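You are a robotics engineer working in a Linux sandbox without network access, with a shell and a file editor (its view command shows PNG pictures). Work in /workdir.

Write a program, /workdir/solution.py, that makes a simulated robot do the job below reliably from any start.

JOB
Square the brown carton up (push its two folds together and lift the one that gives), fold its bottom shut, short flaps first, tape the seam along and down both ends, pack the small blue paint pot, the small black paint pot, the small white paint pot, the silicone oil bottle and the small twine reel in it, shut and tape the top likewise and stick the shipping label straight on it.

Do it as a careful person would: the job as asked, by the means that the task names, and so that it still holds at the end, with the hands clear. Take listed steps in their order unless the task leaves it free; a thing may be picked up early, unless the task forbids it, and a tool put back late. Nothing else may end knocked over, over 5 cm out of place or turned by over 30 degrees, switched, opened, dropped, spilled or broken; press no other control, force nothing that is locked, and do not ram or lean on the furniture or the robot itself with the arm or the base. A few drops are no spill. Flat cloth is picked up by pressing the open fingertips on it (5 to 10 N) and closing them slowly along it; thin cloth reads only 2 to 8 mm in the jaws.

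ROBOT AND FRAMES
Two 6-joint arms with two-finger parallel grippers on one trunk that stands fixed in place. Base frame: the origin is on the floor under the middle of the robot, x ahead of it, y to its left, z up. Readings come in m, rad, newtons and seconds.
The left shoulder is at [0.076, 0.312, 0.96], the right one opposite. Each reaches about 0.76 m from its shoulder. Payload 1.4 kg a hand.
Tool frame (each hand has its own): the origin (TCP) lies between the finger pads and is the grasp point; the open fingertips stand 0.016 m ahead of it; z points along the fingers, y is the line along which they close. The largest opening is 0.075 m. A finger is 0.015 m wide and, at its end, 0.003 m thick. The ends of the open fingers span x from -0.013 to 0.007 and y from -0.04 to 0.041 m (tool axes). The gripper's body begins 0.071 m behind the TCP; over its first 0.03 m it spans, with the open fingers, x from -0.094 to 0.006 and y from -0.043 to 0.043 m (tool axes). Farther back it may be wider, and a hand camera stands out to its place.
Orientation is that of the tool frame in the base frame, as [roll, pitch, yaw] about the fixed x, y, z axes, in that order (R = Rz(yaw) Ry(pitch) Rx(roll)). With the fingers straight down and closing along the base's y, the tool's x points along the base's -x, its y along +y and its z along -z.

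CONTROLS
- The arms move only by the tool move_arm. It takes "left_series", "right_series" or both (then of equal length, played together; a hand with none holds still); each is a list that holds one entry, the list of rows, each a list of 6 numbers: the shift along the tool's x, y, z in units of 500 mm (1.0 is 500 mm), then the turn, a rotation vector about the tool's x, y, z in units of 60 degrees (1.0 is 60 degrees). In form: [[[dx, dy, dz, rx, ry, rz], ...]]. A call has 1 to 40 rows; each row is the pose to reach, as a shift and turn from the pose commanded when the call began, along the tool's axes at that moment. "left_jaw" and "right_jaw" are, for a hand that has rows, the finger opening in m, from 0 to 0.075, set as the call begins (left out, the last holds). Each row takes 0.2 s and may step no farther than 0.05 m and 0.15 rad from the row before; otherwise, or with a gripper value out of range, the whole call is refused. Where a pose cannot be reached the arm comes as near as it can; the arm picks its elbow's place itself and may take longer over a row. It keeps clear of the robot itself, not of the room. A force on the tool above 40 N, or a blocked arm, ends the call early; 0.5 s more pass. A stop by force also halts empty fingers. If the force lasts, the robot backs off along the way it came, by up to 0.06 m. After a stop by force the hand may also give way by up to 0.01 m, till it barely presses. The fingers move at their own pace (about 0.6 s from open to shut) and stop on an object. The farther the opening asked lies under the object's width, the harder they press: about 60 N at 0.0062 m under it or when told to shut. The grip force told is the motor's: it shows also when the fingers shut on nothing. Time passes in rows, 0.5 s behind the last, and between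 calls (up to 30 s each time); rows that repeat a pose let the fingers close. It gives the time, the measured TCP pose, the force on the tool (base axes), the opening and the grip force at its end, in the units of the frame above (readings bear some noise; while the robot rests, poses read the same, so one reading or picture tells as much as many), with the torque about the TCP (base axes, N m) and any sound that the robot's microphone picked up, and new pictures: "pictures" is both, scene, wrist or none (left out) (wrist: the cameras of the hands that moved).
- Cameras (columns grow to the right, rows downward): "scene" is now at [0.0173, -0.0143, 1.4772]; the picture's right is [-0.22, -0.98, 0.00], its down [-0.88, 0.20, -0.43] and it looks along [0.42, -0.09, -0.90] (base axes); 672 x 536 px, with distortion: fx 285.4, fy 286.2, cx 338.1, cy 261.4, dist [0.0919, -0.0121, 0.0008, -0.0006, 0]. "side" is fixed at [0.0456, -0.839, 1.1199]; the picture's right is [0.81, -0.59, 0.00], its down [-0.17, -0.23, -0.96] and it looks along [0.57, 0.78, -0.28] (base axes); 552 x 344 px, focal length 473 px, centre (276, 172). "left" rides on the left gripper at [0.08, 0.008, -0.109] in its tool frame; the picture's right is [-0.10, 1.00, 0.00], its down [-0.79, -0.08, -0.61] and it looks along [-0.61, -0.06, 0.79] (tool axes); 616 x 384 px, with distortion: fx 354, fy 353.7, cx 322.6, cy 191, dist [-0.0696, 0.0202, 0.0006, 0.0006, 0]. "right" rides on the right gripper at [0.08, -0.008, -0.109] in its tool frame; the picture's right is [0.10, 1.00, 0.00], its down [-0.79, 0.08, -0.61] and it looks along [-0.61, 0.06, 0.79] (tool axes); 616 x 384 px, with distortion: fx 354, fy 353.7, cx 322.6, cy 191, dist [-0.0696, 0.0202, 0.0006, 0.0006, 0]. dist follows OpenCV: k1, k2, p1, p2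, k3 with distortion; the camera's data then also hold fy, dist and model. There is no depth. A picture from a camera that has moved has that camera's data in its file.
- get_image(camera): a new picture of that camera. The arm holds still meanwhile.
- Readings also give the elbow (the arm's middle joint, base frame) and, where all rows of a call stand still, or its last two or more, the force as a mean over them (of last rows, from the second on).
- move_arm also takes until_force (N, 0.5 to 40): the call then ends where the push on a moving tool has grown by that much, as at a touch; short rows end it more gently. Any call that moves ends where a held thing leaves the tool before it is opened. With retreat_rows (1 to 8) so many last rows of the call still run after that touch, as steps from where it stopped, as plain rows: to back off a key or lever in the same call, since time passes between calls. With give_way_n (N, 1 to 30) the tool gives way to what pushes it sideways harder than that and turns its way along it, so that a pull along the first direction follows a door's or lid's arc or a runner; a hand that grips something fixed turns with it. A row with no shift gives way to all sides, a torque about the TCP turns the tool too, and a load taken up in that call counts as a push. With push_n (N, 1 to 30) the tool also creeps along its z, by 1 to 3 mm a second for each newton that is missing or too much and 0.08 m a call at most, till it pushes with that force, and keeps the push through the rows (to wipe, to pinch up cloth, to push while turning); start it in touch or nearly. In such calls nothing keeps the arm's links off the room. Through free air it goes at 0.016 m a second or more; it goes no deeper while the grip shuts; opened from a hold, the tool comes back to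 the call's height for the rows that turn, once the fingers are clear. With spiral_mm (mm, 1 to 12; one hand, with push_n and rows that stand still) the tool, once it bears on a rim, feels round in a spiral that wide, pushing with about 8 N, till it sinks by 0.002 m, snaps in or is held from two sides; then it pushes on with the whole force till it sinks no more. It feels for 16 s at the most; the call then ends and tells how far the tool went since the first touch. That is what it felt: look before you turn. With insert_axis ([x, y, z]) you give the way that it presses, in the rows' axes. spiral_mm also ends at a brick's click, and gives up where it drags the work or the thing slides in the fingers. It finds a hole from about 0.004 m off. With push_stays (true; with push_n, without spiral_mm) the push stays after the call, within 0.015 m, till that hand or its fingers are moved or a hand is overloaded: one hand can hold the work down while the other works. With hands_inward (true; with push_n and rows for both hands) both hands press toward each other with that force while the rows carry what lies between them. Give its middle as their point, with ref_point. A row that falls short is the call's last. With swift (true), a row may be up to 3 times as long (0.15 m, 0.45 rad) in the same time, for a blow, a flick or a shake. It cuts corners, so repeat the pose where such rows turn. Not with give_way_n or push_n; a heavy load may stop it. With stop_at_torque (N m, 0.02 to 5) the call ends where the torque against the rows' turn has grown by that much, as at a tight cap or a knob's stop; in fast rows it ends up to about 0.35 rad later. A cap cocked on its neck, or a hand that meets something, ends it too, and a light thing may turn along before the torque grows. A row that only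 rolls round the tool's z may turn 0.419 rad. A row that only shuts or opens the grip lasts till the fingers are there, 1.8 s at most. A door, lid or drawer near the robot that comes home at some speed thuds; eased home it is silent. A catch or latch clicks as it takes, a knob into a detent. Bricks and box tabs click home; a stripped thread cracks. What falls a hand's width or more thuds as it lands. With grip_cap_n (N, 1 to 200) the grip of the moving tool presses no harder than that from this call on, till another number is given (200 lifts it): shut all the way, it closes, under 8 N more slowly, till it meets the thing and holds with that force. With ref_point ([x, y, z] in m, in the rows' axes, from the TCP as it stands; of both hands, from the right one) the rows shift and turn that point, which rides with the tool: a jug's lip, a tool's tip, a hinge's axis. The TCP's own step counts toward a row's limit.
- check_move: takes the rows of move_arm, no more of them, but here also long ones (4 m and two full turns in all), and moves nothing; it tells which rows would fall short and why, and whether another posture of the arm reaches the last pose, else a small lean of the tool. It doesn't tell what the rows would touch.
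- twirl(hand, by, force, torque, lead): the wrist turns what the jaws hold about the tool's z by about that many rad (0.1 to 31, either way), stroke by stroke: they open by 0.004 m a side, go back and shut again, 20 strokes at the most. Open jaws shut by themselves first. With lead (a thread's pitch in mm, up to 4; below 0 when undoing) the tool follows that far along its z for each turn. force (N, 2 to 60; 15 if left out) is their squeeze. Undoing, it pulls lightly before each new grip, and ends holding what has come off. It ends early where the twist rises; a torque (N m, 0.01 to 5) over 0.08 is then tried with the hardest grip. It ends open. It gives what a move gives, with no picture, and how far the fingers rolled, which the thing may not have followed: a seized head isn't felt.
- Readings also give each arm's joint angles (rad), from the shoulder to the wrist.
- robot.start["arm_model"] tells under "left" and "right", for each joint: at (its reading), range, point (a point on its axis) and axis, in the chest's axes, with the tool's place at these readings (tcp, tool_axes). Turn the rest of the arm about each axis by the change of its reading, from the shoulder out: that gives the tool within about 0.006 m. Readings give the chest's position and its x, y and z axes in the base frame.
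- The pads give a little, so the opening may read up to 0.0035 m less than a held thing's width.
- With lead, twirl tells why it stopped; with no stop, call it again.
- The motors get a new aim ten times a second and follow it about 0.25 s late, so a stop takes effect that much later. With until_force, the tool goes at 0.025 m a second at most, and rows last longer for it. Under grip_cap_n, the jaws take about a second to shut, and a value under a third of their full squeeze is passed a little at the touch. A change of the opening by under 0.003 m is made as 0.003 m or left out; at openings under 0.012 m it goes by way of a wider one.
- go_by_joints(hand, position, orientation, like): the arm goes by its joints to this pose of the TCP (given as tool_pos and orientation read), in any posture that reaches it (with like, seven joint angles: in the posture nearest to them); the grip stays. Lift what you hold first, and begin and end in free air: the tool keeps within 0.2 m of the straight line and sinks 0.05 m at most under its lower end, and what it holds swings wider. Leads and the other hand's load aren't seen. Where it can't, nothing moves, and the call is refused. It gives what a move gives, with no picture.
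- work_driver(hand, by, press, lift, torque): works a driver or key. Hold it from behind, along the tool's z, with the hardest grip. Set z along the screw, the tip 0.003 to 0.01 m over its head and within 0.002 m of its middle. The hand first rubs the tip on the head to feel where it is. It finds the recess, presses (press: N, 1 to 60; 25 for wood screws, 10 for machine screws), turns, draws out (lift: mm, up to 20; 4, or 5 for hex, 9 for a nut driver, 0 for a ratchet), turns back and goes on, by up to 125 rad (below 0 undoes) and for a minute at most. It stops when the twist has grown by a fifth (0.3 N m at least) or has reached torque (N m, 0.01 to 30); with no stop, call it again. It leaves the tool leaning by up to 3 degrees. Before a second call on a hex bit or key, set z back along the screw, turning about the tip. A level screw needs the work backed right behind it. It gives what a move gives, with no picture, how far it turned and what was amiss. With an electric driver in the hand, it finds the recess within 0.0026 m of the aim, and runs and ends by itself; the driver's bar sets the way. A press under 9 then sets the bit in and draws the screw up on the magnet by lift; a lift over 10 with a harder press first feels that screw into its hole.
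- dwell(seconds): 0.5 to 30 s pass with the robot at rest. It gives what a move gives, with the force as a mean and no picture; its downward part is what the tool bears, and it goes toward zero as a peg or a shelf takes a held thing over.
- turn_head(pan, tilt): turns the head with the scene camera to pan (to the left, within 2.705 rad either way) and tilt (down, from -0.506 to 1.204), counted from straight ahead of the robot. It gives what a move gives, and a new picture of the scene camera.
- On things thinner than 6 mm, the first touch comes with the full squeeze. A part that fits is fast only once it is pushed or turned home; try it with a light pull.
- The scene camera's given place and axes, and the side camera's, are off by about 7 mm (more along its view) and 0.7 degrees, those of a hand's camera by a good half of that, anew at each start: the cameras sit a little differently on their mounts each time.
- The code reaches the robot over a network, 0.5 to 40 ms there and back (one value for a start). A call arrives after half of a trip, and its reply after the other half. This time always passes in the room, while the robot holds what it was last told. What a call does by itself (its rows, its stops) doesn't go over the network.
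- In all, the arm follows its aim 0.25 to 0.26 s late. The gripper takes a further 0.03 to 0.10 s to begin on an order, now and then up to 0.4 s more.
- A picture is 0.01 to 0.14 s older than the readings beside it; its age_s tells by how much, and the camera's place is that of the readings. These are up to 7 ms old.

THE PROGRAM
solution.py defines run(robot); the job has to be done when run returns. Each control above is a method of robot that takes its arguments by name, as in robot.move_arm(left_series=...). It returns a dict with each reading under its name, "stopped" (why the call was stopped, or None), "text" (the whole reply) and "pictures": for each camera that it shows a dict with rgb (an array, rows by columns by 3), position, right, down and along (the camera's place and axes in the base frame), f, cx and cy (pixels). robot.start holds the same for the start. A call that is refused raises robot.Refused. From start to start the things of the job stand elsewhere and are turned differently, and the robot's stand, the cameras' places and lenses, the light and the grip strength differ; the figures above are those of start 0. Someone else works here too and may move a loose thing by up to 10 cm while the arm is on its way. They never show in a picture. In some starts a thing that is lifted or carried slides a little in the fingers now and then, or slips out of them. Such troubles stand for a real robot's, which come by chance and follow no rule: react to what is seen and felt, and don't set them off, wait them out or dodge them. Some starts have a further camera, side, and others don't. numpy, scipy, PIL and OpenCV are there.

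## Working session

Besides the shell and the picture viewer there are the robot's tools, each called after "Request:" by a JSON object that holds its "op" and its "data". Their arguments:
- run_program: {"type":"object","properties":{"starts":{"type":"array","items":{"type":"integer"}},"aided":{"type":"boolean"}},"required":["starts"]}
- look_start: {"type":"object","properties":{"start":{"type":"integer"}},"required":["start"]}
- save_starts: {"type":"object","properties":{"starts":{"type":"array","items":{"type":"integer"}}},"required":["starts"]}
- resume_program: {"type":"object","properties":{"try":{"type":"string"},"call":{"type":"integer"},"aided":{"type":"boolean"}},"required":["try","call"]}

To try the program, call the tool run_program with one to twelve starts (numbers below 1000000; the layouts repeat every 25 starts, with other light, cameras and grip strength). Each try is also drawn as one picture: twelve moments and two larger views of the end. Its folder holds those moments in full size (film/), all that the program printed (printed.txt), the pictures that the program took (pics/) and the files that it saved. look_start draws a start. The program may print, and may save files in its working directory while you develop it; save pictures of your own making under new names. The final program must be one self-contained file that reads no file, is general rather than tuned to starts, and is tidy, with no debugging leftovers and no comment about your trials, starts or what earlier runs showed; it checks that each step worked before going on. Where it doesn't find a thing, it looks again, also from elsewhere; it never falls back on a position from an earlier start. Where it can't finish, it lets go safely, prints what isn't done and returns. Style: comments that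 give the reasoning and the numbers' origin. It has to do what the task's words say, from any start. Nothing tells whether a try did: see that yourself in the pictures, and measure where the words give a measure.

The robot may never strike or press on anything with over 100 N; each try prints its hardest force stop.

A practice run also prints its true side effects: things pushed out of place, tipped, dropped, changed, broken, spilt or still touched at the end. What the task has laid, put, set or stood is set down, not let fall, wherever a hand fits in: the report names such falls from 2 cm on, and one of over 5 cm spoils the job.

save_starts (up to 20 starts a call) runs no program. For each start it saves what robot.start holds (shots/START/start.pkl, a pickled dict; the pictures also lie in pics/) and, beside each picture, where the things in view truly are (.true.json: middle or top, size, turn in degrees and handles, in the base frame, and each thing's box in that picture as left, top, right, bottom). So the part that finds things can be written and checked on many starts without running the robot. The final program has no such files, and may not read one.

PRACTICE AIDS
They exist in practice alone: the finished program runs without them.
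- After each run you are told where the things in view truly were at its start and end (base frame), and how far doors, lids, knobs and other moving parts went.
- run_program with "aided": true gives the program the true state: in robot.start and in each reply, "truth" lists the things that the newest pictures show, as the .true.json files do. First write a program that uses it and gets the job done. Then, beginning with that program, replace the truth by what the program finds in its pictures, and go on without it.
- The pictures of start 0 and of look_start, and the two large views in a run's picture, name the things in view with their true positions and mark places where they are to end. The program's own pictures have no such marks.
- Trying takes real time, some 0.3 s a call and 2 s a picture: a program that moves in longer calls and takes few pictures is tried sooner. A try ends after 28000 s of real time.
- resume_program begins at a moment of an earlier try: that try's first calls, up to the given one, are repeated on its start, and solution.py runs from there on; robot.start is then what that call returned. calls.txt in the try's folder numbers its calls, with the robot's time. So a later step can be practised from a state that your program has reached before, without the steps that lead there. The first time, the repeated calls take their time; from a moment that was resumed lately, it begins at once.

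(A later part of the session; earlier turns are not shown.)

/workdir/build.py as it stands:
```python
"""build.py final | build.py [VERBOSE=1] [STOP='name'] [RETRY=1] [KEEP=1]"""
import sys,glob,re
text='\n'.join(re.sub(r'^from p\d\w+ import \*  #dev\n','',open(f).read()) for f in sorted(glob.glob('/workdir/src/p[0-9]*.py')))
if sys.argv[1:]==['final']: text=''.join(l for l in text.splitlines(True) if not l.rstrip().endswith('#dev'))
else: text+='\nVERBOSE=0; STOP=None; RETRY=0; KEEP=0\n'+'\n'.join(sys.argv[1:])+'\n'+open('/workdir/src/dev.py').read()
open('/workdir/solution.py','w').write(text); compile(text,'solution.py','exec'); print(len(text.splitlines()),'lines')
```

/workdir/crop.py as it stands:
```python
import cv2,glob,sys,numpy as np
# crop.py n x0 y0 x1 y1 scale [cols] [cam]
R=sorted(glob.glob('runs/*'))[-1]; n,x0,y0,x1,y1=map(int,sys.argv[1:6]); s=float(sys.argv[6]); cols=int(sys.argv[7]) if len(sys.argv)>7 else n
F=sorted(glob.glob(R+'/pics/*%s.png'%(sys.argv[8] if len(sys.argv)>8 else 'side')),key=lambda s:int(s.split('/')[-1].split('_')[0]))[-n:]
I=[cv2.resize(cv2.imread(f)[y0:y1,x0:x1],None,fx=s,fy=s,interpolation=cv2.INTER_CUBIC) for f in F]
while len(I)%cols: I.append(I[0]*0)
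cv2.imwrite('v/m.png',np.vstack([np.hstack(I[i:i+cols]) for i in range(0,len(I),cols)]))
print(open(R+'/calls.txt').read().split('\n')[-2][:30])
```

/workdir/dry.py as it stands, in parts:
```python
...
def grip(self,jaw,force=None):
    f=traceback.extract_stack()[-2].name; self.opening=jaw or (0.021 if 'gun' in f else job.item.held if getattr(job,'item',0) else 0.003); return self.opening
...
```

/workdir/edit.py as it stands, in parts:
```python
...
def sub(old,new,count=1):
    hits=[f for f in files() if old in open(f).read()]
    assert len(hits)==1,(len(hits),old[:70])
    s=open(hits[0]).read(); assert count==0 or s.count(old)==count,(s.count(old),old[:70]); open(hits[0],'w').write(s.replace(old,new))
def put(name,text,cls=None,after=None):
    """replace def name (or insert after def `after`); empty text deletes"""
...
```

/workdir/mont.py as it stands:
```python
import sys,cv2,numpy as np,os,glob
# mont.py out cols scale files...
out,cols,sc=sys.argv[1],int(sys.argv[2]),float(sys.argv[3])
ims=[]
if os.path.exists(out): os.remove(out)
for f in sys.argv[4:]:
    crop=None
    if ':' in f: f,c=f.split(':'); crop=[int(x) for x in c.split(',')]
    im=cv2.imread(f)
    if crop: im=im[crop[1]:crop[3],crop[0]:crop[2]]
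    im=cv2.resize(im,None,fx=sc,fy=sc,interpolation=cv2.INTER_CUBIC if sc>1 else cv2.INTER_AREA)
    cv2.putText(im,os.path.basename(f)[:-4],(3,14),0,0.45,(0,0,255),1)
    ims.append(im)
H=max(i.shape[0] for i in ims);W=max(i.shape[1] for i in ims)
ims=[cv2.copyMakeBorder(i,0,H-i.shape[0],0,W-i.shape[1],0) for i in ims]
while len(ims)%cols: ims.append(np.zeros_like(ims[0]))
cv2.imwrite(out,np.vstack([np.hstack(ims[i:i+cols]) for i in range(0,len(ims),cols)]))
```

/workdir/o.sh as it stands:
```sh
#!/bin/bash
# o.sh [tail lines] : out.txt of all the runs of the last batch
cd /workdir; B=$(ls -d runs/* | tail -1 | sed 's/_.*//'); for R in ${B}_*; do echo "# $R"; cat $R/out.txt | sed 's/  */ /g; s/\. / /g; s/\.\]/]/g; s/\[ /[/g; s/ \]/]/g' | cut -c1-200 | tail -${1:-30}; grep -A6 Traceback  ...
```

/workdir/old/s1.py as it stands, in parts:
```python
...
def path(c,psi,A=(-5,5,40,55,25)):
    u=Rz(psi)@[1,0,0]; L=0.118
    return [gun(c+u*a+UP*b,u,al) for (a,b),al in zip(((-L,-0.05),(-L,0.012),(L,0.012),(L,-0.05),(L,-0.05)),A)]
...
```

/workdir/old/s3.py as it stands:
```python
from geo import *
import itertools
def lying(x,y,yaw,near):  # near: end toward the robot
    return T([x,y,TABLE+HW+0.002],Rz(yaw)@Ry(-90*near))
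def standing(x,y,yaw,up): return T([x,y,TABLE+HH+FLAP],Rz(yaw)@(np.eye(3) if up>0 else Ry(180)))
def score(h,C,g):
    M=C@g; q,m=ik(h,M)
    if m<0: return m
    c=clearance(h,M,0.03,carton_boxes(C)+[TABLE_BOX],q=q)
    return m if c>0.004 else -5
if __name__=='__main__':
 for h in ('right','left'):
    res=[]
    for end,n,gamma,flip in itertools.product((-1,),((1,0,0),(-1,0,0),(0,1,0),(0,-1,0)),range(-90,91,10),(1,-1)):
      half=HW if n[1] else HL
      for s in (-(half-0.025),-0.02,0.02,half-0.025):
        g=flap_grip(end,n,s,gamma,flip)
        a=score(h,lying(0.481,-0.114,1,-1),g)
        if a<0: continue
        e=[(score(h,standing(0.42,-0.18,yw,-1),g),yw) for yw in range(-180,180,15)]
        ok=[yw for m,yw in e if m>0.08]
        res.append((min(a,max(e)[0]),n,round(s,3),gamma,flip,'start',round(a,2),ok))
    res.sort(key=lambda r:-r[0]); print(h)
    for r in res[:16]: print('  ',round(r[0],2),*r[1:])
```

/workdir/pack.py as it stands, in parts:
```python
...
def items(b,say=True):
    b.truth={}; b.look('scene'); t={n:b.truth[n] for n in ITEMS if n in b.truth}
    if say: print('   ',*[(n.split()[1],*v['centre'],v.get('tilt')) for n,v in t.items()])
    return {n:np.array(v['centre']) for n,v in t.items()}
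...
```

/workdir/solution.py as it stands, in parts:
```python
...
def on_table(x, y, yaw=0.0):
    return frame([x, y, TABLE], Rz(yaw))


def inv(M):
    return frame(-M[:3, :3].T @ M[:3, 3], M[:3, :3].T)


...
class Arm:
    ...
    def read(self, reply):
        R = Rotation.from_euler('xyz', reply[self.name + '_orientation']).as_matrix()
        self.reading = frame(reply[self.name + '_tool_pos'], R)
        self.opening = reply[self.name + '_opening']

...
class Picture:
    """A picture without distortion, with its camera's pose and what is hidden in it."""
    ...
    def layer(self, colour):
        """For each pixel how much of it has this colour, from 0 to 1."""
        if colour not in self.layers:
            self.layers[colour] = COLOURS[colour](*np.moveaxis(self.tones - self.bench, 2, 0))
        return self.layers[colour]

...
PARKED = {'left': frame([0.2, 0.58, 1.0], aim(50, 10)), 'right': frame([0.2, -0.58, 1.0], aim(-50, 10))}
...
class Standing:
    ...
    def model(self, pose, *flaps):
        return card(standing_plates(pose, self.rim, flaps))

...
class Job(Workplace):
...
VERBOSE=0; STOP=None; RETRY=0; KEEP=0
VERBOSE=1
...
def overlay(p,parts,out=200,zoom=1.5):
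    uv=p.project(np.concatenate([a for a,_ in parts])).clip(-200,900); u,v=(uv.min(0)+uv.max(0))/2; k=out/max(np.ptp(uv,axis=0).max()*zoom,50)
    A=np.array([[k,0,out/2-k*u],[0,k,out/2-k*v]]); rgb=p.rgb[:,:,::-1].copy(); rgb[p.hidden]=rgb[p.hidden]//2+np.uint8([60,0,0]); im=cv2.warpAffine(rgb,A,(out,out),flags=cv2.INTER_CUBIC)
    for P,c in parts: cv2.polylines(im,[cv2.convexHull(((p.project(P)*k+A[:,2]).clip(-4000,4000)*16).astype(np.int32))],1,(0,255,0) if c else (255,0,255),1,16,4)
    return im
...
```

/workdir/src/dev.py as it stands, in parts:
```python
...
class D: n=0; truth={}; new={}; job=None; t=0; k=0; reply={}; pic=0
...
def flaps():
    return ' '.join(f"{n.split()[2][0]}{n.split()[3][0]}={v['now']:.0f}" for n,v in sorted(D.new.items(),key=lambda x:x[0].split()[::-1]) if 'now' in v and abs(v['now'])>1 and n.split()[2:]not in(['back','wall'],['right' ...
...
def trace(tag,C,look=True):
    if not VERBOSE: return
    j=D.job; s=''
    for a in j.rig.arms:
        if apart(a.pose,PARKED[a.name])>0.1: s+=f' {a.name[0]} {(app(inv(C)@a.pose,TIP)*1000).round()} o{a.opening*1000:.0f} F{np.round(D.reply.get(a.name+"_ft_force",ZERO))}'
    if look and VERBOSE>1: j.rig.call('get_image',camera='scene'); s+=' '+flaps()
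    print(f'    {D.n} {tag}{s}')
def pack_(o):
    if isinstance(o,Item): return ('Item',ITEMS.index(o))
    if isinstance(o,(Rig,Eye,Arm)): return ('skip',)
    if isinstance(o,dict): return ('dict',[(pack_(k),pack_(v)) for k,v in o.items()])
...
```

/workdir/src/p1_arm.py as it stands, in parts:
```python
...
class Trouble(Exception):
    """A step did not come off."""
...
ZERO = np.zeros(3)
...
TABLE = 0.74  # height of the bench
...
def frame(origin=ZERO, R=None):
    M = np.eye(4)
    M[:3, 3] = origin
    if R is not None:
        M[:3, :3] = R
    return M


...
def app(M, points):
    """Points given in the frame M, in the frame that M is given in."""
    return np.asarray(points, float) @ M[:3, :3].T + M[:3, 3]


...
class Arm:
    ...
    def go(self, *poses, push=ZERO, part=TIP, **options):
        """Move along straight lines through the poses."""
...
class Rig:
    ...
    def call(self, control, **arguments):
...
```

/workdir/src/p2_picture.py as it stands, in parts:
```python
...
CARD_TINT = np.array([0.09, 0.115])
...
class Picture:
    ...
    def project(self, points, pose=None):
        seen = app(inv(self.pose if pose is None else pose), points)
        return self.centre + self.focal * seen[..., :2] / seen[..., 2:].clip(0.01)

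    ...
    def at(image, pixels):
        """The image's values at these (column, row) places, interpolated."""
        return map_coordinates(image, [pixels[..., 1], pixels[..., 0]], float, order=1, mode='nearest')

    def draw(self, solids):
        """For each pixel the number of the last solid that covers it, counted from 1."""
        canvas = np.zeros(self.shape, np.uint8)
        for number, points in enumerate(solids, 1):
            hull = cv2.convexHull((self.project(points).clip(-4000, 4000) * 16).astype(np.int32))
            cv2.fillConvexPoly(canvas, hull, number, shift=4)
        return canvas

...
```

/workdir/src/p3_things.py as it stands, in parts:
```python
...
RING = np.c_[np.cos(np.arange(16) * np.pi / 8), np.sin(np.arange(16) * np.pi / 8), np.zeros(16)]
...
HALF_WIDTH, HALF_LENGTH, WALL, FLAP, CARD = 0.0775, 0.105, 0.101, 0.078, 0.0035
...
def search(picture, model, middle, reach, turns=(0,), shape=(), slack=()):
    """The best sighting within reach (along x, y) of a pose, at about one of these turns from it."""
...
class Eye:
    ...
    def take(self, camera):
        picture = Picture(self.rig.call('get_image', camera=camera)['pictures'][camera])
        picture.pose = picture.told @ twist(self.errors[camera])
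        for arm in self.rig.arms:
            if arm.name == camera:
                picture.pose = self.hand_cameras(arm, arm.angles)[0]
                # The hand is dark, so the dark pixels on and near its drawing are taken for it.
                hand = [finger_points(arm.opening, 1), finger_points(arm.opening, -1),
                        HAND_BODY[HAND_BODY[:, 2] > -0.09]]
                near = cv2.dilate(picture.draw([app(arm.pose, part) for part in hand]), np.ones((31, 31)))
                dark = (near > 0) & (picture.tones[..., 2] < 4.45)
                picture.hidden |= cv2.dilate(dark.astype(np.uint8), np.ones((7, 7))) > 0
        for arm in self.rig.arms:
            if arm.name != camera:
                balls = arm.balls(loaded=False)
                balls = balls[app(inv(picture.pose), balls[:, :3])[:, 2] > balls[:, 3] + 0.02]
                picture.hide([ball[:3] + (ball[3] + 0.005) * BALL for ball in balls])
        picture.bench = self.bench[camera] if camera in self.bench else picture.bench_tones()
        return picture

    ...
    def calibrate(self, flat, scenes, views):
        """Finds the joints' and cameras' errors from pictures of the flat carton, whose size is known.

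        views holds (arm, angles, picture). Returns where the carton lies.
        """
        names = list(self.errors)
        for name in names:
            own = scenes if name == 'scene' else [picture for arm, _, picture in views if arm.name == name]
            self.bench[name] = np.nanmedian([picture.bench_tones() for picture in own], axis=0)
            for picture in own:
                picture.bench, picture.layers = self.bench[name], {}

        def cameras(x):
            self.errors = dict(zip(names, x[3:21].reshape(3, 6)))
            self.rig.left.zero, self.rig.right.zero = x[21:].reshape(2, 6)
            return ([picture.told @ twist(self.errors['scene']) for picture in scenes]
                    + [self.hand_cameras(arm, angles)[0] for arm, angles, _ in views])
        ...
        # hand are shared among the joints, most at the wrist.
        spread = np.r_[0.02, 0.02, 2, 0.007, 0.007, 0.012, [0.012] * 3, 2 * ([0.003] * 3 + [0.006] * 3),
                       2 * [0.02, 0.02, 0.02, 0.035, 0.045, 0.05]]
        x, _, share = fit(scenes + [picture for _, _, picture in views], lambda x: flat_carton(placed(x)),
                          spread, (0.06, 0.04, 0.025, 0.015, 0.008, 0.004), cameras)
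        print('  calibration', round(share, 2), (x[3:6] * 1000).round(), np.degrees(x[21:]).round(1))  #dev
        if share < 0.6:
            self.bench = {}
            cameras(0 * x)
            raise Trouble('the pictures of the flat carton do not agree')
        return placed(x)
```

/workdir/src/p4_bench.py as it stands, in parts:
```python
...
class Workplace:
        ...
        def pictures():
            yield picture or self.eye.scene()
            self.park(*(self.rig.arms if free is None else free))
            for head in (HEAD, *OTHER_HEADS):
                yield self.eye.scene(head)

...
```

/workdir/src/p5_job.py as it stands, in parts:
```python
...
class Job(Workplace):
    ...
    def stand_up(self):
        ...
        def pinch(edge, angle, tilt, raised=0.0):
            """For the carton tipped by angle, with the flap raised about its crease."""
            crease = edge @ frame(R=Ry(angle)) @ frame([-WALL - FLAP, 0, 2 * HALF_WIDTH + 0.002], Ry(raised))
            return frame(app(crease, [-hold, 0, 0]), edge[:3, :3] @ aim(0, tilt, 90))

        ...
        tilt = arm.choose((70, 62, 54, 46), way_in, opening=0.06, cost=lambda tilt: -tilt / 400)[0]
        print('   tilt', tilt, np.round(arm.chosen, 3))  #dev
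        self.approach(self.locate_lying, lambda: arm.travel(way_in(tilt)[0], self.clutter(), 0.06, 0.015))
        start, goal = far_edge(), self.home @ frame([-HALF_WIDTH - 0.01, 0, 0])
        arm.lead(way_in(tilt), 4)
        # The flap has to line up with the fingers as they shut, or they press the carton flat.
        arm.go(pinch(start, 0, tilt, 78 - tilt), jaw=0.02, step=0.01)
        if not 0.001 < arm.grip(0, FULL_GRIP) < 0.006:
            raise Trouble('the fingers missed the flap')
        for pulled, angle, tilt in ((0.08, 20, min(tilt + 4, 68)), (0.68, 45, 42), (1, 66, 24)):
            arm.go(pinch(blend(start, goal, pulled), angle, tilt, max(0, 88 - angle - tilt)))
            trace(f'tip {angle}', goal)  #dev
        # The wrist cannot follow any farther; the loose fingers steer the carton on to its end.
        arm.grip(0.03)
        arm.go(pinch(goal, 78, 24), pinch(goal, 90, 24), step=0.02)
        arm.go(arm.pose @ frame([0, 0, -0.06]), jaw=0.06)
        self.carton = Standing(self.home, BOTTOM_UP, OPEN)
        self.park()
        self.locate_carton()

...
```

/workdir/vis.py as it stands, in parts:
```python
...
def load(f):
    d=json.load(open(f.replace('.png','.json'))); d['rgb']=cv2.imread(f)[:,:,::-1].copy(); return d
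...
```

```bash
cd /workdir && cat > cal.py <<'E'
import sys,pickle,glob,json; sys.path.insert(0,'/workdir/src'); sys.path.insert(0,'/workdir')
import numpy as np,cv2
from PIL import Image
S={'__name__':'sol'}; exec(open('/workdir/solution.py').read(),S); globals().update({k:v for k,v in S.items() if k[0]!='_'})
R=sys.argv[1]; n=int(R.split('start')[1].split('_')[0])
def shot(f): d=json.load(open(f[:-3]+'json')); d['rgb']=np.array(Image.open(f).convert('RGB')); return d
class Fake:
    def __init__(s): s.start=pickle.load(open(f'/workdir/shots/{n%25}/start.pkl','rb'))
j=Job(Fake()); F=sorted(glob.glob(R+'/pics/*.png')); views=[]; scenes=[]
def take(f):
    c=f.split('_')[-1][:-4]; d=shot(f); j.rig.call=lambda *a,**k:{'pictures':{c:d}}
    for a in j.rig.arms:
        a.reading=a.sent=(Picture(d).told@inv(j.eye.mounts[c]) if a.name==c else PARKED[a.name]); a.opening=0
    p=j.eye.take(c); return c,p
for f in F:
    if '/000_' in f or 'side' in f: continue
    c,p=take(f)
    if c=='scene':
        scenes.append(p)
        if len(views)==14: break
    else: a=getattr(j,c); views.append((a,a.angles,p))
scenes=scenes[-2:]
flat=search(scenes[0],flat_carton,on_table(0.45,-0.18),(0.2,0.2),range(-40,41,10)).pose
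for a,_,p in views: print(a.name,p.bench)
_fit=S['fit']
def fit2(P,model,*a):
    r=_fit(P,model,*a); global parts; parts=model(r[0]); return r
S['fit']=fit2
try: j.eye.calibrate(flat,scenes,views)
except Trouble as e: print(e)
I=[]
for a,_,p in views:
    im=overlay(p,parts,280,1.2); im[:60,:96]=cv2.resize(p.layer('card')*255,(96,60))[...,None]; I.append(im)
cv2.imwrite('v/m.png',np.vstack([np.hstack(I[:4]),np.hstack(I[7:11])]))
E
python - <<'E'
import sys; sys.path.insert(0,'/workdir')
from edit import *
E
cd /workdir; sed -i 's/            cameras(0 \* x)/            cameras(0 * x)  # KEEP/' src/p3_things.py; python build.py; sed -i 's/cameras(0 \* x)  # KEEP/pass/' solution.py; sed -i 's/  # KEEP//' src/p3_things.py; python cal.py runs/073_start0
```

```text
1485 lines
left [0.192 0.297 5.282]
left [0.11  0.211 5.385]
left [0.193 0.305 5.086]
left [0.112 0.212 5.294]
left [0.101 0.21  5.396]
left [0.192 0.303 5.208]
left [0.193 0.302 5.179]
right [0.077 0.179 5.245]
right [0.082 0.182 5.275]
right [0.083 0.185 5.313]
right [0.084 0.181 5.294]
right [0.086 0.184 5.178]
right [0.081 0.181 5.268]
right [0.08  0.181 5.229]
  calibration 0.57 [-4. -1.  1.] [-0.8  0.4  0.5  1.9  0.8  3.1 -0.8 -0.6  0.1  0.1 -2.4 -0. ]
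the pictures of the flat carton do not agree
```

View /workdir/v/m.png

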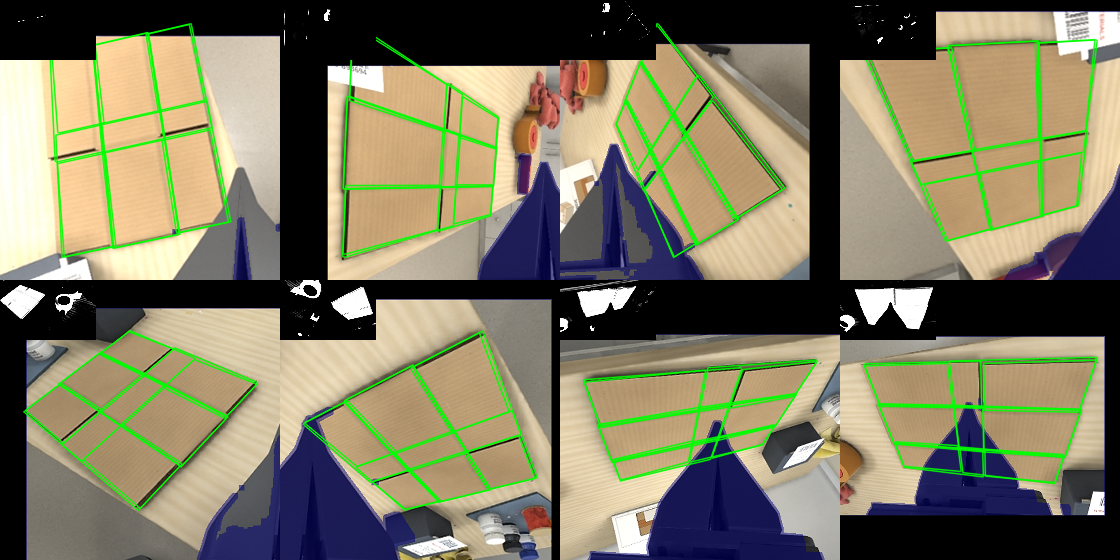

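```bash
cd /workdir && python - <<'E'
from edit import *
put('bench_tones','''
    def tones_at(self, points):
        """The tones at those of the points that are in view and well lit."""
        pixels = self.project(points)
        pixels = pixels[self.at(self.hidden, pixels) == 0].round().astype(int)
        tones = self.tones[pixels[:, 1], pixels[:, 0]]
        return tones[tones[:, 2] > 4.3]
''',cls='Picture')
put('bench_tones','''
def bench_tones(pictures, on_card=None):
    """The bench's tones in one camera's pictures.

    They lie a known step from the carton's, which are read at the points on_card. Without such
    points they are the commonest tones that have that brown beside them.
    """
    places = np.mgrid[0.38:0.7:0.006, -0.7:0.4:0.006].reshape(2, -1).T
    tones = np.concatenate([picture.tones_at(np.c_[places, np.full(len(places), TABLE)]) for picture in pictures])
    if on_card is None:
        bins = np.arange(-0.15, 0.6, 0.005)
        count = cv2.GaussianBlur(np.histogram2d(tones[:, 0], tones[:, 1], [bins, bins])[0], (0, 0), 2.5)
        i, j = (CARD_TINT / 0.005).round().astype(int)
        both = count[:-i, :-j] + np.minimum(count[i:, j:], 2 * count[:-i, :-j])
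        tint = bins[list(np.unravel_index(both.argmax(), both.shape))] + 0.0025
    else:
        tint = np.median(np.concatenate([picture.tones_at(on_card) for picture in pictures]), axis=0)[:2] - CARD_TINT
    near = np.linalg.norm(tones[:, :2] - tint, axis=1) < 0.04
    return np.median(tones[near], axis=0) if near.any() else ZERO
''',after='fit')
sub("""        picture.bench = self.bench[camera] if camera in self.bench else picture.bench_tones()""","""        picture.bench = self.bench[camera] if camera in self.bench else bench_tones([picture])""")
sub("""            self.bench[name] = np.nanmedian([picture.bench_tones() for picture in own], axis=0)""","""            self.bench[name] = bench_tones(own, app(flat, np.r_[RING * 0.03, RING * 0.06] + [0, -HALF_WIDTH, 0]))""")
sub("""                near = cv2.dilate(picture.draw([app(arm.pose, part) for part in hand]), np.ones((31, 31)))
                dark = (near > 0) & (picture.tones[..., 2] < 4.45)
                picture.hidden |= cv2.dilate(dark.astype(np.uint8), np.ones((7, 7))) > 0""","""                drawn = picture.draw([app(arm.pose, part) for part in hand])
                dark = (cv2.dilate(drawn, np.ones((31, 31))) > 0) & (picture.tones[..., 2] < 4.45)
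                picture.hidden |= cv2.dilate(drawn | dark, np.ones((7, 7))) > 0""")
sub("# The hand is dark, so the dark pixels on and near its drawing are taken for it.","# The hand is dark, so the dark pixels near its drawing are taken for it too.")
E
python build.py; sed -i '/^for a,_,p in views: print/d' cal.py; python cal.py runs/073_start0; python cal.py runs/072_start15;  python cal.py runs/072_start0
```

```text
1497 lines
  calibration 0.91 [-3.  2. -2.] [-1.2 -0.6  1.3  3.   1.2  4.   0.3 -0.5  0.   0.1 -2.4 -0.1]
  calibration 0.88 [-1. -4.  7.] [-1.9  0.9 -0.7  3.4 -1.9  1.   2.   0.5 -0.5 -0.6  4.   4.7]
  calibration 0.93 [-2.  0.  1.] [-0.9  0.2 -0.   3.5  1.5  4.4  0.3  0.1 -0.9  0.5 -2.3 -0.4]
```

Request:
{"op": "run_program", "data": {"starts": [0], "aided": true}}

```text
start 0: the program ran to its end; ended at 239 s after 135 calls; force stops 0; side effects: pk carton back bottom is still touched; picture: runs/074_start0/film.png
truly, at the start (base frame, m): brown carton middle [0.503, -0.131, 0.742], turned -96.0 degrees; small blue paint pot middle [0.487, 0.254, 0.776], turned -89.0 degrees; brown carton inside top [0.459, -0.126, 0.821], turned -96.0 degrees; small black paint pot middle [0.499, 0.177, 0.776], turned -81.0 degrees; small white paint pot middle [0.512, 0.1, 0.776], turned -73.0 degrees; silicone oil bottle middle [0.413, 0.209, 0.783], turned -81.0 degrees; small twine reel middle [0.428, 0.12, 0.772], turned 99.0 degrees; shipping label middle [0.621, 0.033, 0.815], turned -87.0 degrees; brown carton left bottom flap middle [0.42, -0.095, 0.748], turned to 0.0 degrees (shut 90.0, open 0.0); brown carton front bottom flap middle [0.414, -0.122, 0.742], turned to 0.0 degrees (shut 90.0, open 0.0); brown carton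 back bottom flap middle [0.397, -0.276, 0.751], turned to 0.0 degrees (shut 90.0, open 0.0); brown carton left wall middle [0.506, -0.104, 0.748], turned to 2.0 degrees (shut 90.0, open 0.0); brown carton right bottom flap middle [0.398, -0.303, 0.744], turned to -0.0 degrees (shut 90.0, open 0.0); brown carton back wall middle [0.487, -0.285, 0.751], turned to 178.0 degrees (shut 90.0, open 0.0); brown carton right wall middle [0.484, -0.313, 0.744], turned to 2.0 degrees (shut 90.0, open 0.0); brown carton left top flap middle [0.592, -0.113, 0.748], turned to 0.0 degrees (shut 90.0, open 0.0)
truly, at the end (base frame, m): brown carton middle [0.355, -0.225, 0.748], turned -91.0 degrees; small blue paint pot middle [0.487, 0.254, 0.776], turned -89.0 degrees; brown carton inside top [0.276, -0.224, 0.793], turned -91.0 degrees; small black paint pot middle [0.499, 0.177, 0.776], turned -81.0 degrees; small white paint pot middle [0.512, 0.1, 0.776], turned -73.0 degrees; silicone oil bottle middle [0.413, 0.209, 0.783], turned -81.0 degrees; small twine reel middle [0.428, 0.12, 0.772], turned 99.0 degrees; shipping label middle [0.621, 0.033, 0.815], turned -87.0 degrees; brown carton right wall middle [0.315, -0.364, 0.808], turned to 64.9 degrees (shut 90.0, open 0.0); brown carton right bottom flap middle [0.242, -0.363, 0.762], turned to -0.7 degrees (shut 90.0, open 0.0); brown carton right top flap middle [0.389, -0.366, 0.852], turned to 0.4 degrees (shut 90.0, open 0.0); red tape gun middle [0.365, -0.741, 0.769], turned -1.0 degrees; brown carton back wall middle [0.279, -0.29, 0.87], turned to 115.1 degrees (shut 90.0, open 0.0); brown carton back bottom flap middle [0.199, -0.288, 0.83], turned to -10.2 degrees (shut 90.0, open 0.0); brown carton back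 top flap middle [0.356, -0.292, 0.917], turned to 0.1 degrees (shut 90.0, open 0.0)
truly, parts that move: brown carton left bottom flap turns from 90 (shut) to 0 (open) degrees: 0 at the start, 0 to 0 on the way, 0 at the end; brown carton front bottom flap turns from 90 (shut) to 0 (open) degrees: 0 at the start, 0 to 0.8 on the way, 0.8 at the end; brown carton back bottom flap turns from 90 (shut) to 0 (open) degrees: 0 at the start, -27.9 to 0 on the way, -10.2 at the end; brown carton left wall turns from 90 (shut) to 0 (open) degrees: 2 at the start, 2 to 112 on the way, 70.6 at the end; brown carton right bottom flap turns from 90 (shut) to 0 (open) degrees: -0 at the start, -0.7 to 0.1 on the way, -0.7 at the end; brown carton back wall turns from 90 (shut) to 0 (open) degrees: 178 at the start, 45 to 178 on the way, 115.1 at the end; brown carton right wall turns from 90 (shut) to 0 (open) degrees: 2 at the start, 2 to 135 on the way, 64.9 at the end; brown carton left top flap turns from 90 (shut) to 0 (open) degrees: 0 at the start, 0 to 0 on the way, 0 at the end
```

```bash
cd /workdir && ./o.sh 60
```

```text
# runs/074_start0
== 0 t0 (0s) find the things
 4 see flat carton [0.499 -0.133] -6 1.00 0.94 0.6 e [-4 -2] 0 
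 calibration 0.95 [-5 1 -2] [-1.5 -0.6 0.8 3.6 1.3 3.8 0.6 -0.2 -0.6 0.4 -2.4 0.2]
 37 see tape gun [0.441 -0.581] -3 0.99 0.88 1.0 e [5 12 0] 1 
 37 see label [0.616 0.052] 6 0.67 0.65 1.1 e [-5 19 0] 3 
 37 see blue paint pot [0.473 0.269] 0 1.00 0.89 1.4 e [-14 15] 0 
 37 see black paint pot [0.486 0.192] 0 0.92 0.85 1.7 e [-13 15] 0 
 37 see white paint pot [0.503 0.115] -1 0.92 0.85 1.7 e [-9 15] 0 
 37 see twine reel [0.418 0.134] 0 1.00 0.84 1.0 e [-10 14] 0 
 37 see oil bottle [0.404 0.225] 0 0.88 0.64 1.6 e [-9 16] 0 
== 37 t77 (65s) make room
 39 see tape gun [0.441 -0.581] -3 0.99 0.88 1.0 e [5 12 0] 1 
 41 see tape gun [0.441 -0.58] -4 0.56 0.56 0.6 e [5 13 0] 0 
 55 see tape gun [0.279 -0.749] 0 0.99 0.78 1.6 e [8 8 0] 1 
 rest [0.28 -0.75] 0 flat [0.46 -0.18] 0 ((-75, 42, -90), array([1.017, 0.02])) ((62, 45, 90), array([0.446, 0.045])) home [0.46 -0.225]
== 55 t110 (86s) square the carton up
 56 see carton [0.498 -0.117] -5 [2] 1.00 0.94 0.6 e [-5 14] 1 
 57 see carton [0.498 -0.117] -5 [2] 1.00 0.94 0.6 e [-5 14] 1 
 59 see carton [0.498 -0.118] -5 [2] 1.00 0.73 0.6 e [-5 13] 1 lw=2
 65 UNSURE carton [0.479 -0.18] -2 [2] 0.44 0.76 5.0 e [-5 -14] 1 
 65 see carton [0.48 -0.153] -2 [2] 0.99 0.93 0.6 e [-4 13] 1 
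 66 see carton [0.48 -0.153] -1 [2] 1.00 0.93 0.6 e [-4 13] 2 
 68 see carton [0.48 -0.153] -2 [2] 1.00 0.73 0.6 e [-4 13] 1 lw=2
 74 see carton [0.471 -0.163] 0 [2] 1.00 0.94 0.6 e [-5 12] 2 
 75 see carton [0.471 -0.162] 0 [2] 1.00 0.94 0.6 e [-5 13] 2 
 77 see carton [0.471 -0.162] -1 [2] 0.99 0.73 0.6 e [-5 13] 1 lw=2
 83 see carton [0.466 -0.165] 0 [2] 1.00 0.94 0.6 e [-5 13] 2 
 84 see carton [0.466 -0.165] 0 [2] 1.00 0.94 0.6 e [-5 13] 2 
 86 see carton [0.466 -0.165] 0 [2] 1.00 0.73 0.6 e [-5 13] 2 lw=2
 92 see carton [0.463 -0.168] 0 [2] 0.99 0.94 0.6 e [-4 12] 2 
 93 see carton [0.463 -0.168] 0 [2] 0.99 0.94 0.6 e [-4 12] 2 
 96 see carton [0.463 -0.167] 0 [2] 0.99 0.93 0.6 e [-4 13] 2 lw=2
 114 see carton [0.465 -0.174] 2 [76] 0.96 0.89 0.7 e [-2 15] 1 
== 114 t207 (151s) stand it up
 tilt 46 [0.164 0.031]
 115 see carton [0.466 -0.174] 2 [76] 0.98 0.89 0.7 e [-1 15] 1 
 117 see carton [0.466 -0.174] 2 [76] 0.99 0.71 0.8 e [-1 15] 1 lw=78
 130 UNSURE carton [0.46 -0.224] -5 [0 0 0 0] 0.07 0.11 10.0 e bb=-10
 130 UNSURE carton [0.317 -0.219] -26 [0 -6 -1 -1] 0.20 0.51 3.5 e bb=-10
 131 UNSURE carton [0.318 -0.219] -26 [0 -6 -1 -2] 0.20 0.51 3.5 e bb=-10
 133 UNSURE carton [0.319 -0.229] -14 [-0 0 0 -1] 0.11 0.48 2.4 e bb=-10
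 135 UNSURE carton [0.319 -0.221] -25 [0 -4 2 -2] 0.27 0.54 4.6 e bb=-10
FAILED 135 the carton is not to be seen ['stand_up:1409', 'locate_carton:1138', 'track:1115', 'find:1105']
```

```bash
cd /workdir && ls runs/074_start0/film | tr '\n' ' '; sed -n 115,131p runs/074_start0/calls.txt | tr '\n' ';'; python3 mont.py v/m.png 4 0.5 $(ls runs/074_start0/film/* | tail -4) $(ls runs/074_start0/pics/*scene.png | tail -6 | head -4); grep -n "def stand" -A32 turn.py fold.py runs/0[2-4]*/solution.py | tail -5; grep -l "def stand" runs/*/solution.py *.py old/* | tail
```

```text
00_0s.png 01_26s.png 02_56s.png 03_90s.png 04_115s.png 05_129s.png 06_147s.png 07_159s.png 08_198s.png 09_235s.png 10_237s.png 11_239s.png 115 207.7 s get_image;116 210.8 s move_arm;117 210.8 s get_image;118 211.7 s move_arm;119 212.8 s move_arm;120 213.9 s move_arm;121 215.2 s move_arm;122 221.3 s move_arm;123 222.9 s move_arm;124 223.9 s move_arm;125 225.0 s move_arm;126 226.5 s move_arm;127 228.6 s move_arm;128 229.9 s move_arm;129 233.8 s move_arm;130 233.8 s get_image;131 234.7 s get_image;runs/072_start0/solution.py
runs/072_start15/solution.py
runs/073_start0/solution.py
runs/074_start0/solution.py
plan.py
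solution.py
old/s2.py
old/s3.py
```

View /workdir/v/m.png

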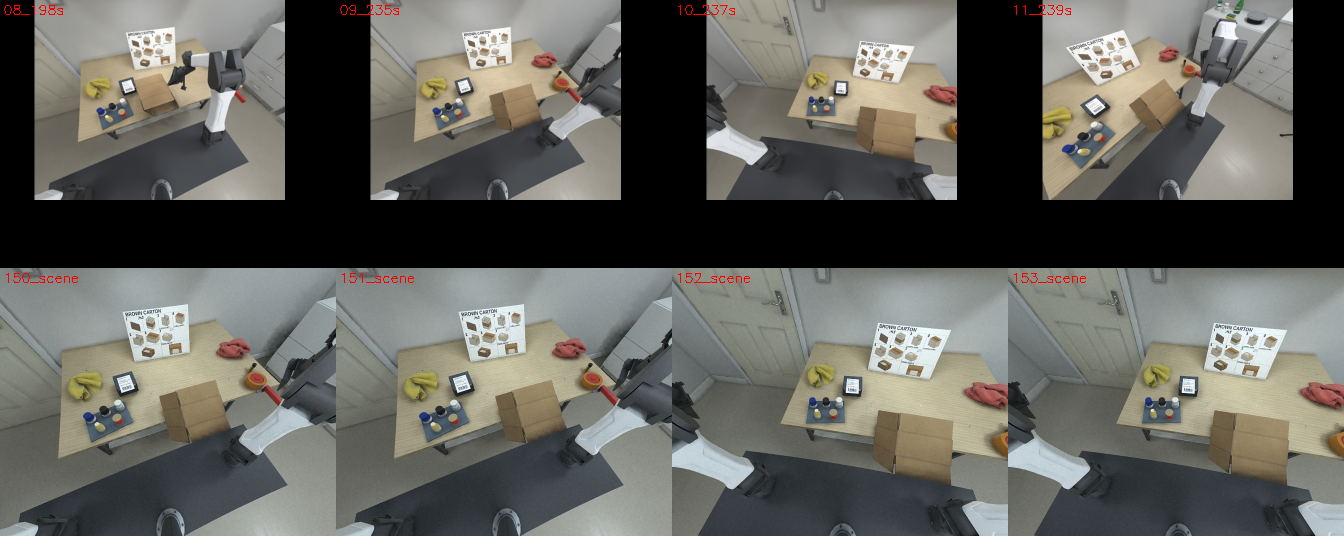

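```bash
cd /workdir && python - <<'E'
from edit import *
sub("""    if look and VERBOSE>1: j.rig.call('get_image',camera='scene'); s+=' '+flaps()""","""    if look and VERBOSE>1:
        try: j.rig.call('get_image',camera='side')
        except Trouble: j.rig.call('get_image',camera='scene')
        s+=' '+flaps(); v=D.new.get('brown carton')
        if v: s+=f" c{np.round(v['centre'],3)} t{v.get('tilt')}" """)
sub("""        arm.grip(0.03)
        arm.go(pinch(goal, 78, 24), pinch(goal, 90, 24), step=0.02)
""","""        arm.grip(0.03)
        trace('loose', goal)  #dev
        arm.go(pinch(goal, 78, 24), pinch(goal, 90, 24), step=0.02)
        trace('up', goal)  #dev
""")
sub("""            raise Trouble('the fingers missed the flap')
""","""            raise Trouble('the fingers missed the flap')
        trace('pinched', goal)  #dev
""")
sub("""        arm.go(arm.pose @ frame([0, 0, -0.06]), jaw=0.06)
""","""        arm.go(arm.pose @ frame([0, 0, -0.06]), jaw=0.06)
        trace('out', goal)  #dev
""")
E
python build.py VERBOSE=2
```

```text
1505 lines
```

Request:
{"op": "resume_program", "data": {"try": "074_start0", "call": 114, "aided": true}}

```text
start 0: the program ran to its end; ended at 240 s after 28 calls; force stops 0; side effects: pk carton back bottom is still touched; picture: runs/075_start0/film.png
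truly, at the start (base frame, m): brown carton middle [0.503, -0.131, 0.742], turned -96.0 degrees; small blue paint pot middle [0.487, 0.254, 0.776], turned -89.0 degrees; brown carton inside top [0.459, -0.126, 0.821], turned -96.0 degrees; small black paint pot middle [0.499, 0.177, 0.776], turned -81.0 degrees; small white paint pot middle [0.512, 0.1, 0.776], turned -73.0 degrees; silicone oil bottle middle [0.413, 0.209, 0.783], turned -81.0 degrees; small twine reel middle [0.428, 0.12, 0.772], turned 99.0 degrees; shipping label middle [0.621, 0.033, 0.815], turned -87.0 degrees; brown carton left bottom flap middle [0.42, -0.095, 0.748], turned to 0.0 degrees (shut 90.0, open 0.0); brown carton front bottom flap middle [0.414, -0.122, 0.742], turned to 0.0 degrees (shut 90.0, open 0.0); brown carton back bottom flap middle [0.397, -0.276, 0.751], turned to 0.0 degrees (shut 90.0, open 0.0); brown carton left wall middle [0.506, -0.104, 0.748], turned to 2.0 degrees (shut 90.0, open 0.0); brown carton right bottom flap middle [0.398, -0.303, 0.744], turned to -0.0 degrees (shut 90.0, open 0.0); brown carton back wall middle [0.487, -0.285, 0.751], turned to 178.0 degrees (shut 90.0, open 0.0); brown carton right wall middle [0.484, -0.313, 0.744], turned to 2.0 degrees (shut 90.0, open 0.0); brown carton left top flap middle [0.592, -0.113, 0.748], turned to 0.0 degrees (shut 90.0, open 0.0)
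truly, at the end (base frame, m): brown carton middle [0.351, -0.23, 0.745], turned -91.0 degrees; small blue paint pot middle [0.487, 0.254, 0.776], turned -89.0 degrees; brown carton inside top [0.274, -0.229, 0.794], turned -91.0 degrees; small black paint pot middle [0.499, 0.177, 0.776], turned -81.0 degrees; small white paint pot middle [0.512, 0.1, 0.776], turned -73.0 degrees; silicone oil bottle middle [0.413, 0.209, 0.783], turned -81.0 degrees; small twine reel middle [0.428, 0.12, 0.772], turned 99.0 degrees; shipping label middle [0.621, 0.033, 0.815], turned -87.0 degrees; brown carton right wall middle [0.315, -0.37, 0.807], turned to 65.0 degrees (shut 90.0, open 0.0); brown carton right bottom flap middle [0.239, -0.368, 0.766], turned to -0.4 degrees (shut 90.0, open 0.0); brown carton right top flap middle [0.391, -0.371, 0.847], turned to 0.3 degrees (shut 90.0, open 0.0); brown carton back wall middle [0.281, -0.295, 0.872], turned to 115.0 degrees (shut 90.0, open 0.0); red tape gun middle [0.365, -0.741, 0.769], turned -1.0 degrees; brown carton back bottom flap middle [0.199, -0.294, 0.836], turned to -10.7 degrees (shut 90.0, open 0.0); brown carton back top flap middle [0.361, -0.297, 0.914], turned to 0.1 degrees (shut 90.0, open 0.0)
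truly, parts that move: brown carton left bottom flap turns from 90 (shut) to 0 (open) degrees: 0 at the start, 0 to 0 on the way, 0 at the end; brown carton front bottom flap turns from 90 (shut) to 0 (open) degrees: 0 at the start, 0 to 0.9 on the way, 0.8 at the end; brown carton back bottom flap turns from 90 (shut) to 0 (open) degrees: 0 at the start, -28.3 to 0 on the way, -10.7 at the end; brown carton left wall turns from 90 (shut) to 0 (open) degrees: 2 at the start, 2 to 112 on the way, 70.8 at the end; brown carton right bottom flap turns from 90 (shut) to 0 (open) degrees: -0 at the start, -0.4 to 0.1 on the way, -0.4 at the end; brown carton back wall turns from 90 (shut) to 0 (open) degrees: 178 at the start, 45 to 178 on the way, 115 at the end; brown carton right wall turns from 90 (shut) to 0 (open) degrees: 2 at the start, 2 to 135 on the way, 65 at the end; brown carton left top flap turns from 90 (shut) to 0 (open) degrees: 0 at the start, 0 to 0 on the way, 0 at the end
```

```bash
cd /workdir && ./o.sh 60; python3 crop.py 7 100 20 480 330 0.8 4
```

```text
# runs/075_start0
resumed /workdir/runs/074_start0/ck03.pkl
== 114 t0 (0s) stand it up
 tilt 46 [0.164 0.031]
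 115 see carton [0.466 -0.174] 2 [76] 0.96 0.89 0.7 e [-1 15] 1 
 117 see carton [0.467 -0.174] 2 [76] 0.99 0.71 0.9 e [-0 15] 1 lw=78
 123 pinched r [22 15 191] o4 F[2 -0 0] bb=-28 lw=72 c[0.467 -0.172 0.75] t6
 125 tip 20 r [59 10 231] o2 F[0 0 -2] bb=-17 lw=72 c[0.461 -0.172 0.784] t21
 127 tip 45 r [27 0 257] o2 F[-0 0 -1] bb=-15 lw=72 c[0.392 -0.185 0.809] t33
 129 tip 66 r [63 -3 272] o2 F[-2 0 -1] bb=-20 lw=71 c[0.392 -0.186 0.825] t43
 131 loose r [54 -3 265] o30 F[-1 0 0] bb=-13 lw=71 c[0.388 -0.186 0.821] t40
 133 up r [162 -3 233] o30 F[-2 -0 1] bb=-5 lw=71 c[0.418 -0.185 0.848] t60
 135 out r [135 -4 276] o60 F[-1 1 -2] bb=-11 lw=71 c[0.409 -0.189 0.842] t53
 137 UNSURE carton [0.46 -0.228] -4 [0 0 0 0] 0.07 0.12 10.0 e bb=-11
 137 UNSURE carton [0.317 -0.221] -25 [0 -6 0 -1] 0.19 0.52 4.6 e bb=-11
 138 UNSURE carton [0.318 -0.222] -24 [0 -6 0 -2] 0.20 0.51 4.8 e bb=-11
 140 UNSURE carton [0.319 -0.224] -23 [0 0 1 -2] 0.11 0.50 3.7 e bb=-11
 142 UNSURE carton [0.318 -0.224] -24 [0 -4 1 -2] 0.21 0.55 5.0 e bb=-11
FAILED 142 the carton is not to be seen ['stand_up:1413', 'locate_carton:1138', 'track:1115', 'find:1105']
142 239.8 s get_image
```

View /workdir/v/m.png

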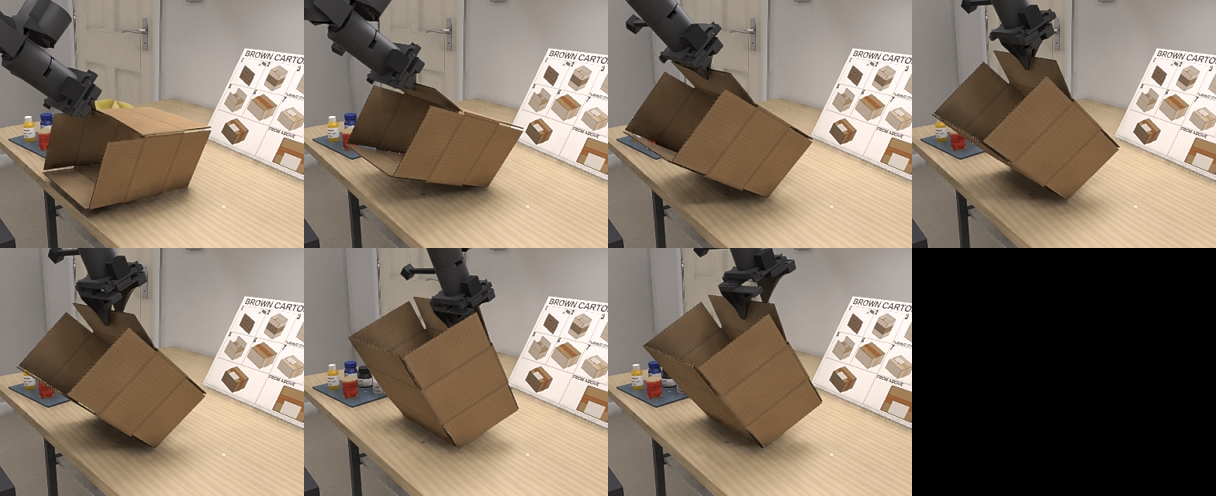

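```bash
cd /workdir && grep -n "def stand" -A30 old/s3.py | cut -c1-220; grep -l "tip\b\|stand" runs/0[1-4]*/solution.py | tr '\n' ' '
```

```text
5:def standing(x,y,yaw,up): return T([x,y,TABLE+HH+FLAP],Rz(yaw)@(np.eye(3) if up>0 else Ry(180)))
6-def score(h,C,g):
7-    M=C@g; q,m=ik(h,M)
8-    if m<0: return m
9-    c=clearance(h,M,0.03,carton_boxes(C)+[TABLE_BOX],q=q)
10-    return m if c>0.004 else -5
11-if __name__=='__main__':
12- for h in ('right','left'):
13-    res=[]
14-    for end,n,gamma,flip in itertools.product((-1,),((1,0,0),(-1,0,0),(0,1,0),(0,-1,0)),range(-90,91,10),(1,-1)):
15-      half=HW if n[1] else HL
16-      for s in (-(half-0.025),-0.02,0.02,half-0.025):
17-        g=flap_grip(end,n,s,gamma,flip)
18-        a=score(h,lying(0.481,-0.114,1,-1),g)
19-        if a<0: continue
20-        e=[(score(h,standing(0.42,-0.18,yw,-1),g),yw) for yw in range(-180,180,15)]
21-        ok=[yw for m,yw in e if m>0.08]
22-        res.append((min(a,max(e)[0]),n,round(s,3),gamma,flip,'start',round(a,2),ok))
23-    res.sort(key=lambda r:-r[0]); print(h)
24-    for r in res[:16]: print('  ',round(r[0],2),*r[1:])
runs/014_start15/solution.py runs/015_start15/solution.py runs/016_start15/solution.py runs/017_start15/solution.py runs/018_start15/solution.py runs/019_start15/solution.py runs/020_start15/solution.py runs/021_start15/solution.py runs/024_start15/solution.py runs/028_start15/solution.py runs/030_start15/solution.py runs/032_start15/solution.py runs/033_start15/solution.py runs/034_start15/solution.py runs/035_start15/solution.py runs/036_start15/solution.py runs/037_start15/solution.py runs/040_start15/solution.py runs/041_start15/solution.py runs/046_start15/solution.py runs/047_start15/solution.py runs/048_start15/solution.py runs/049_start15/solution.py 
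```

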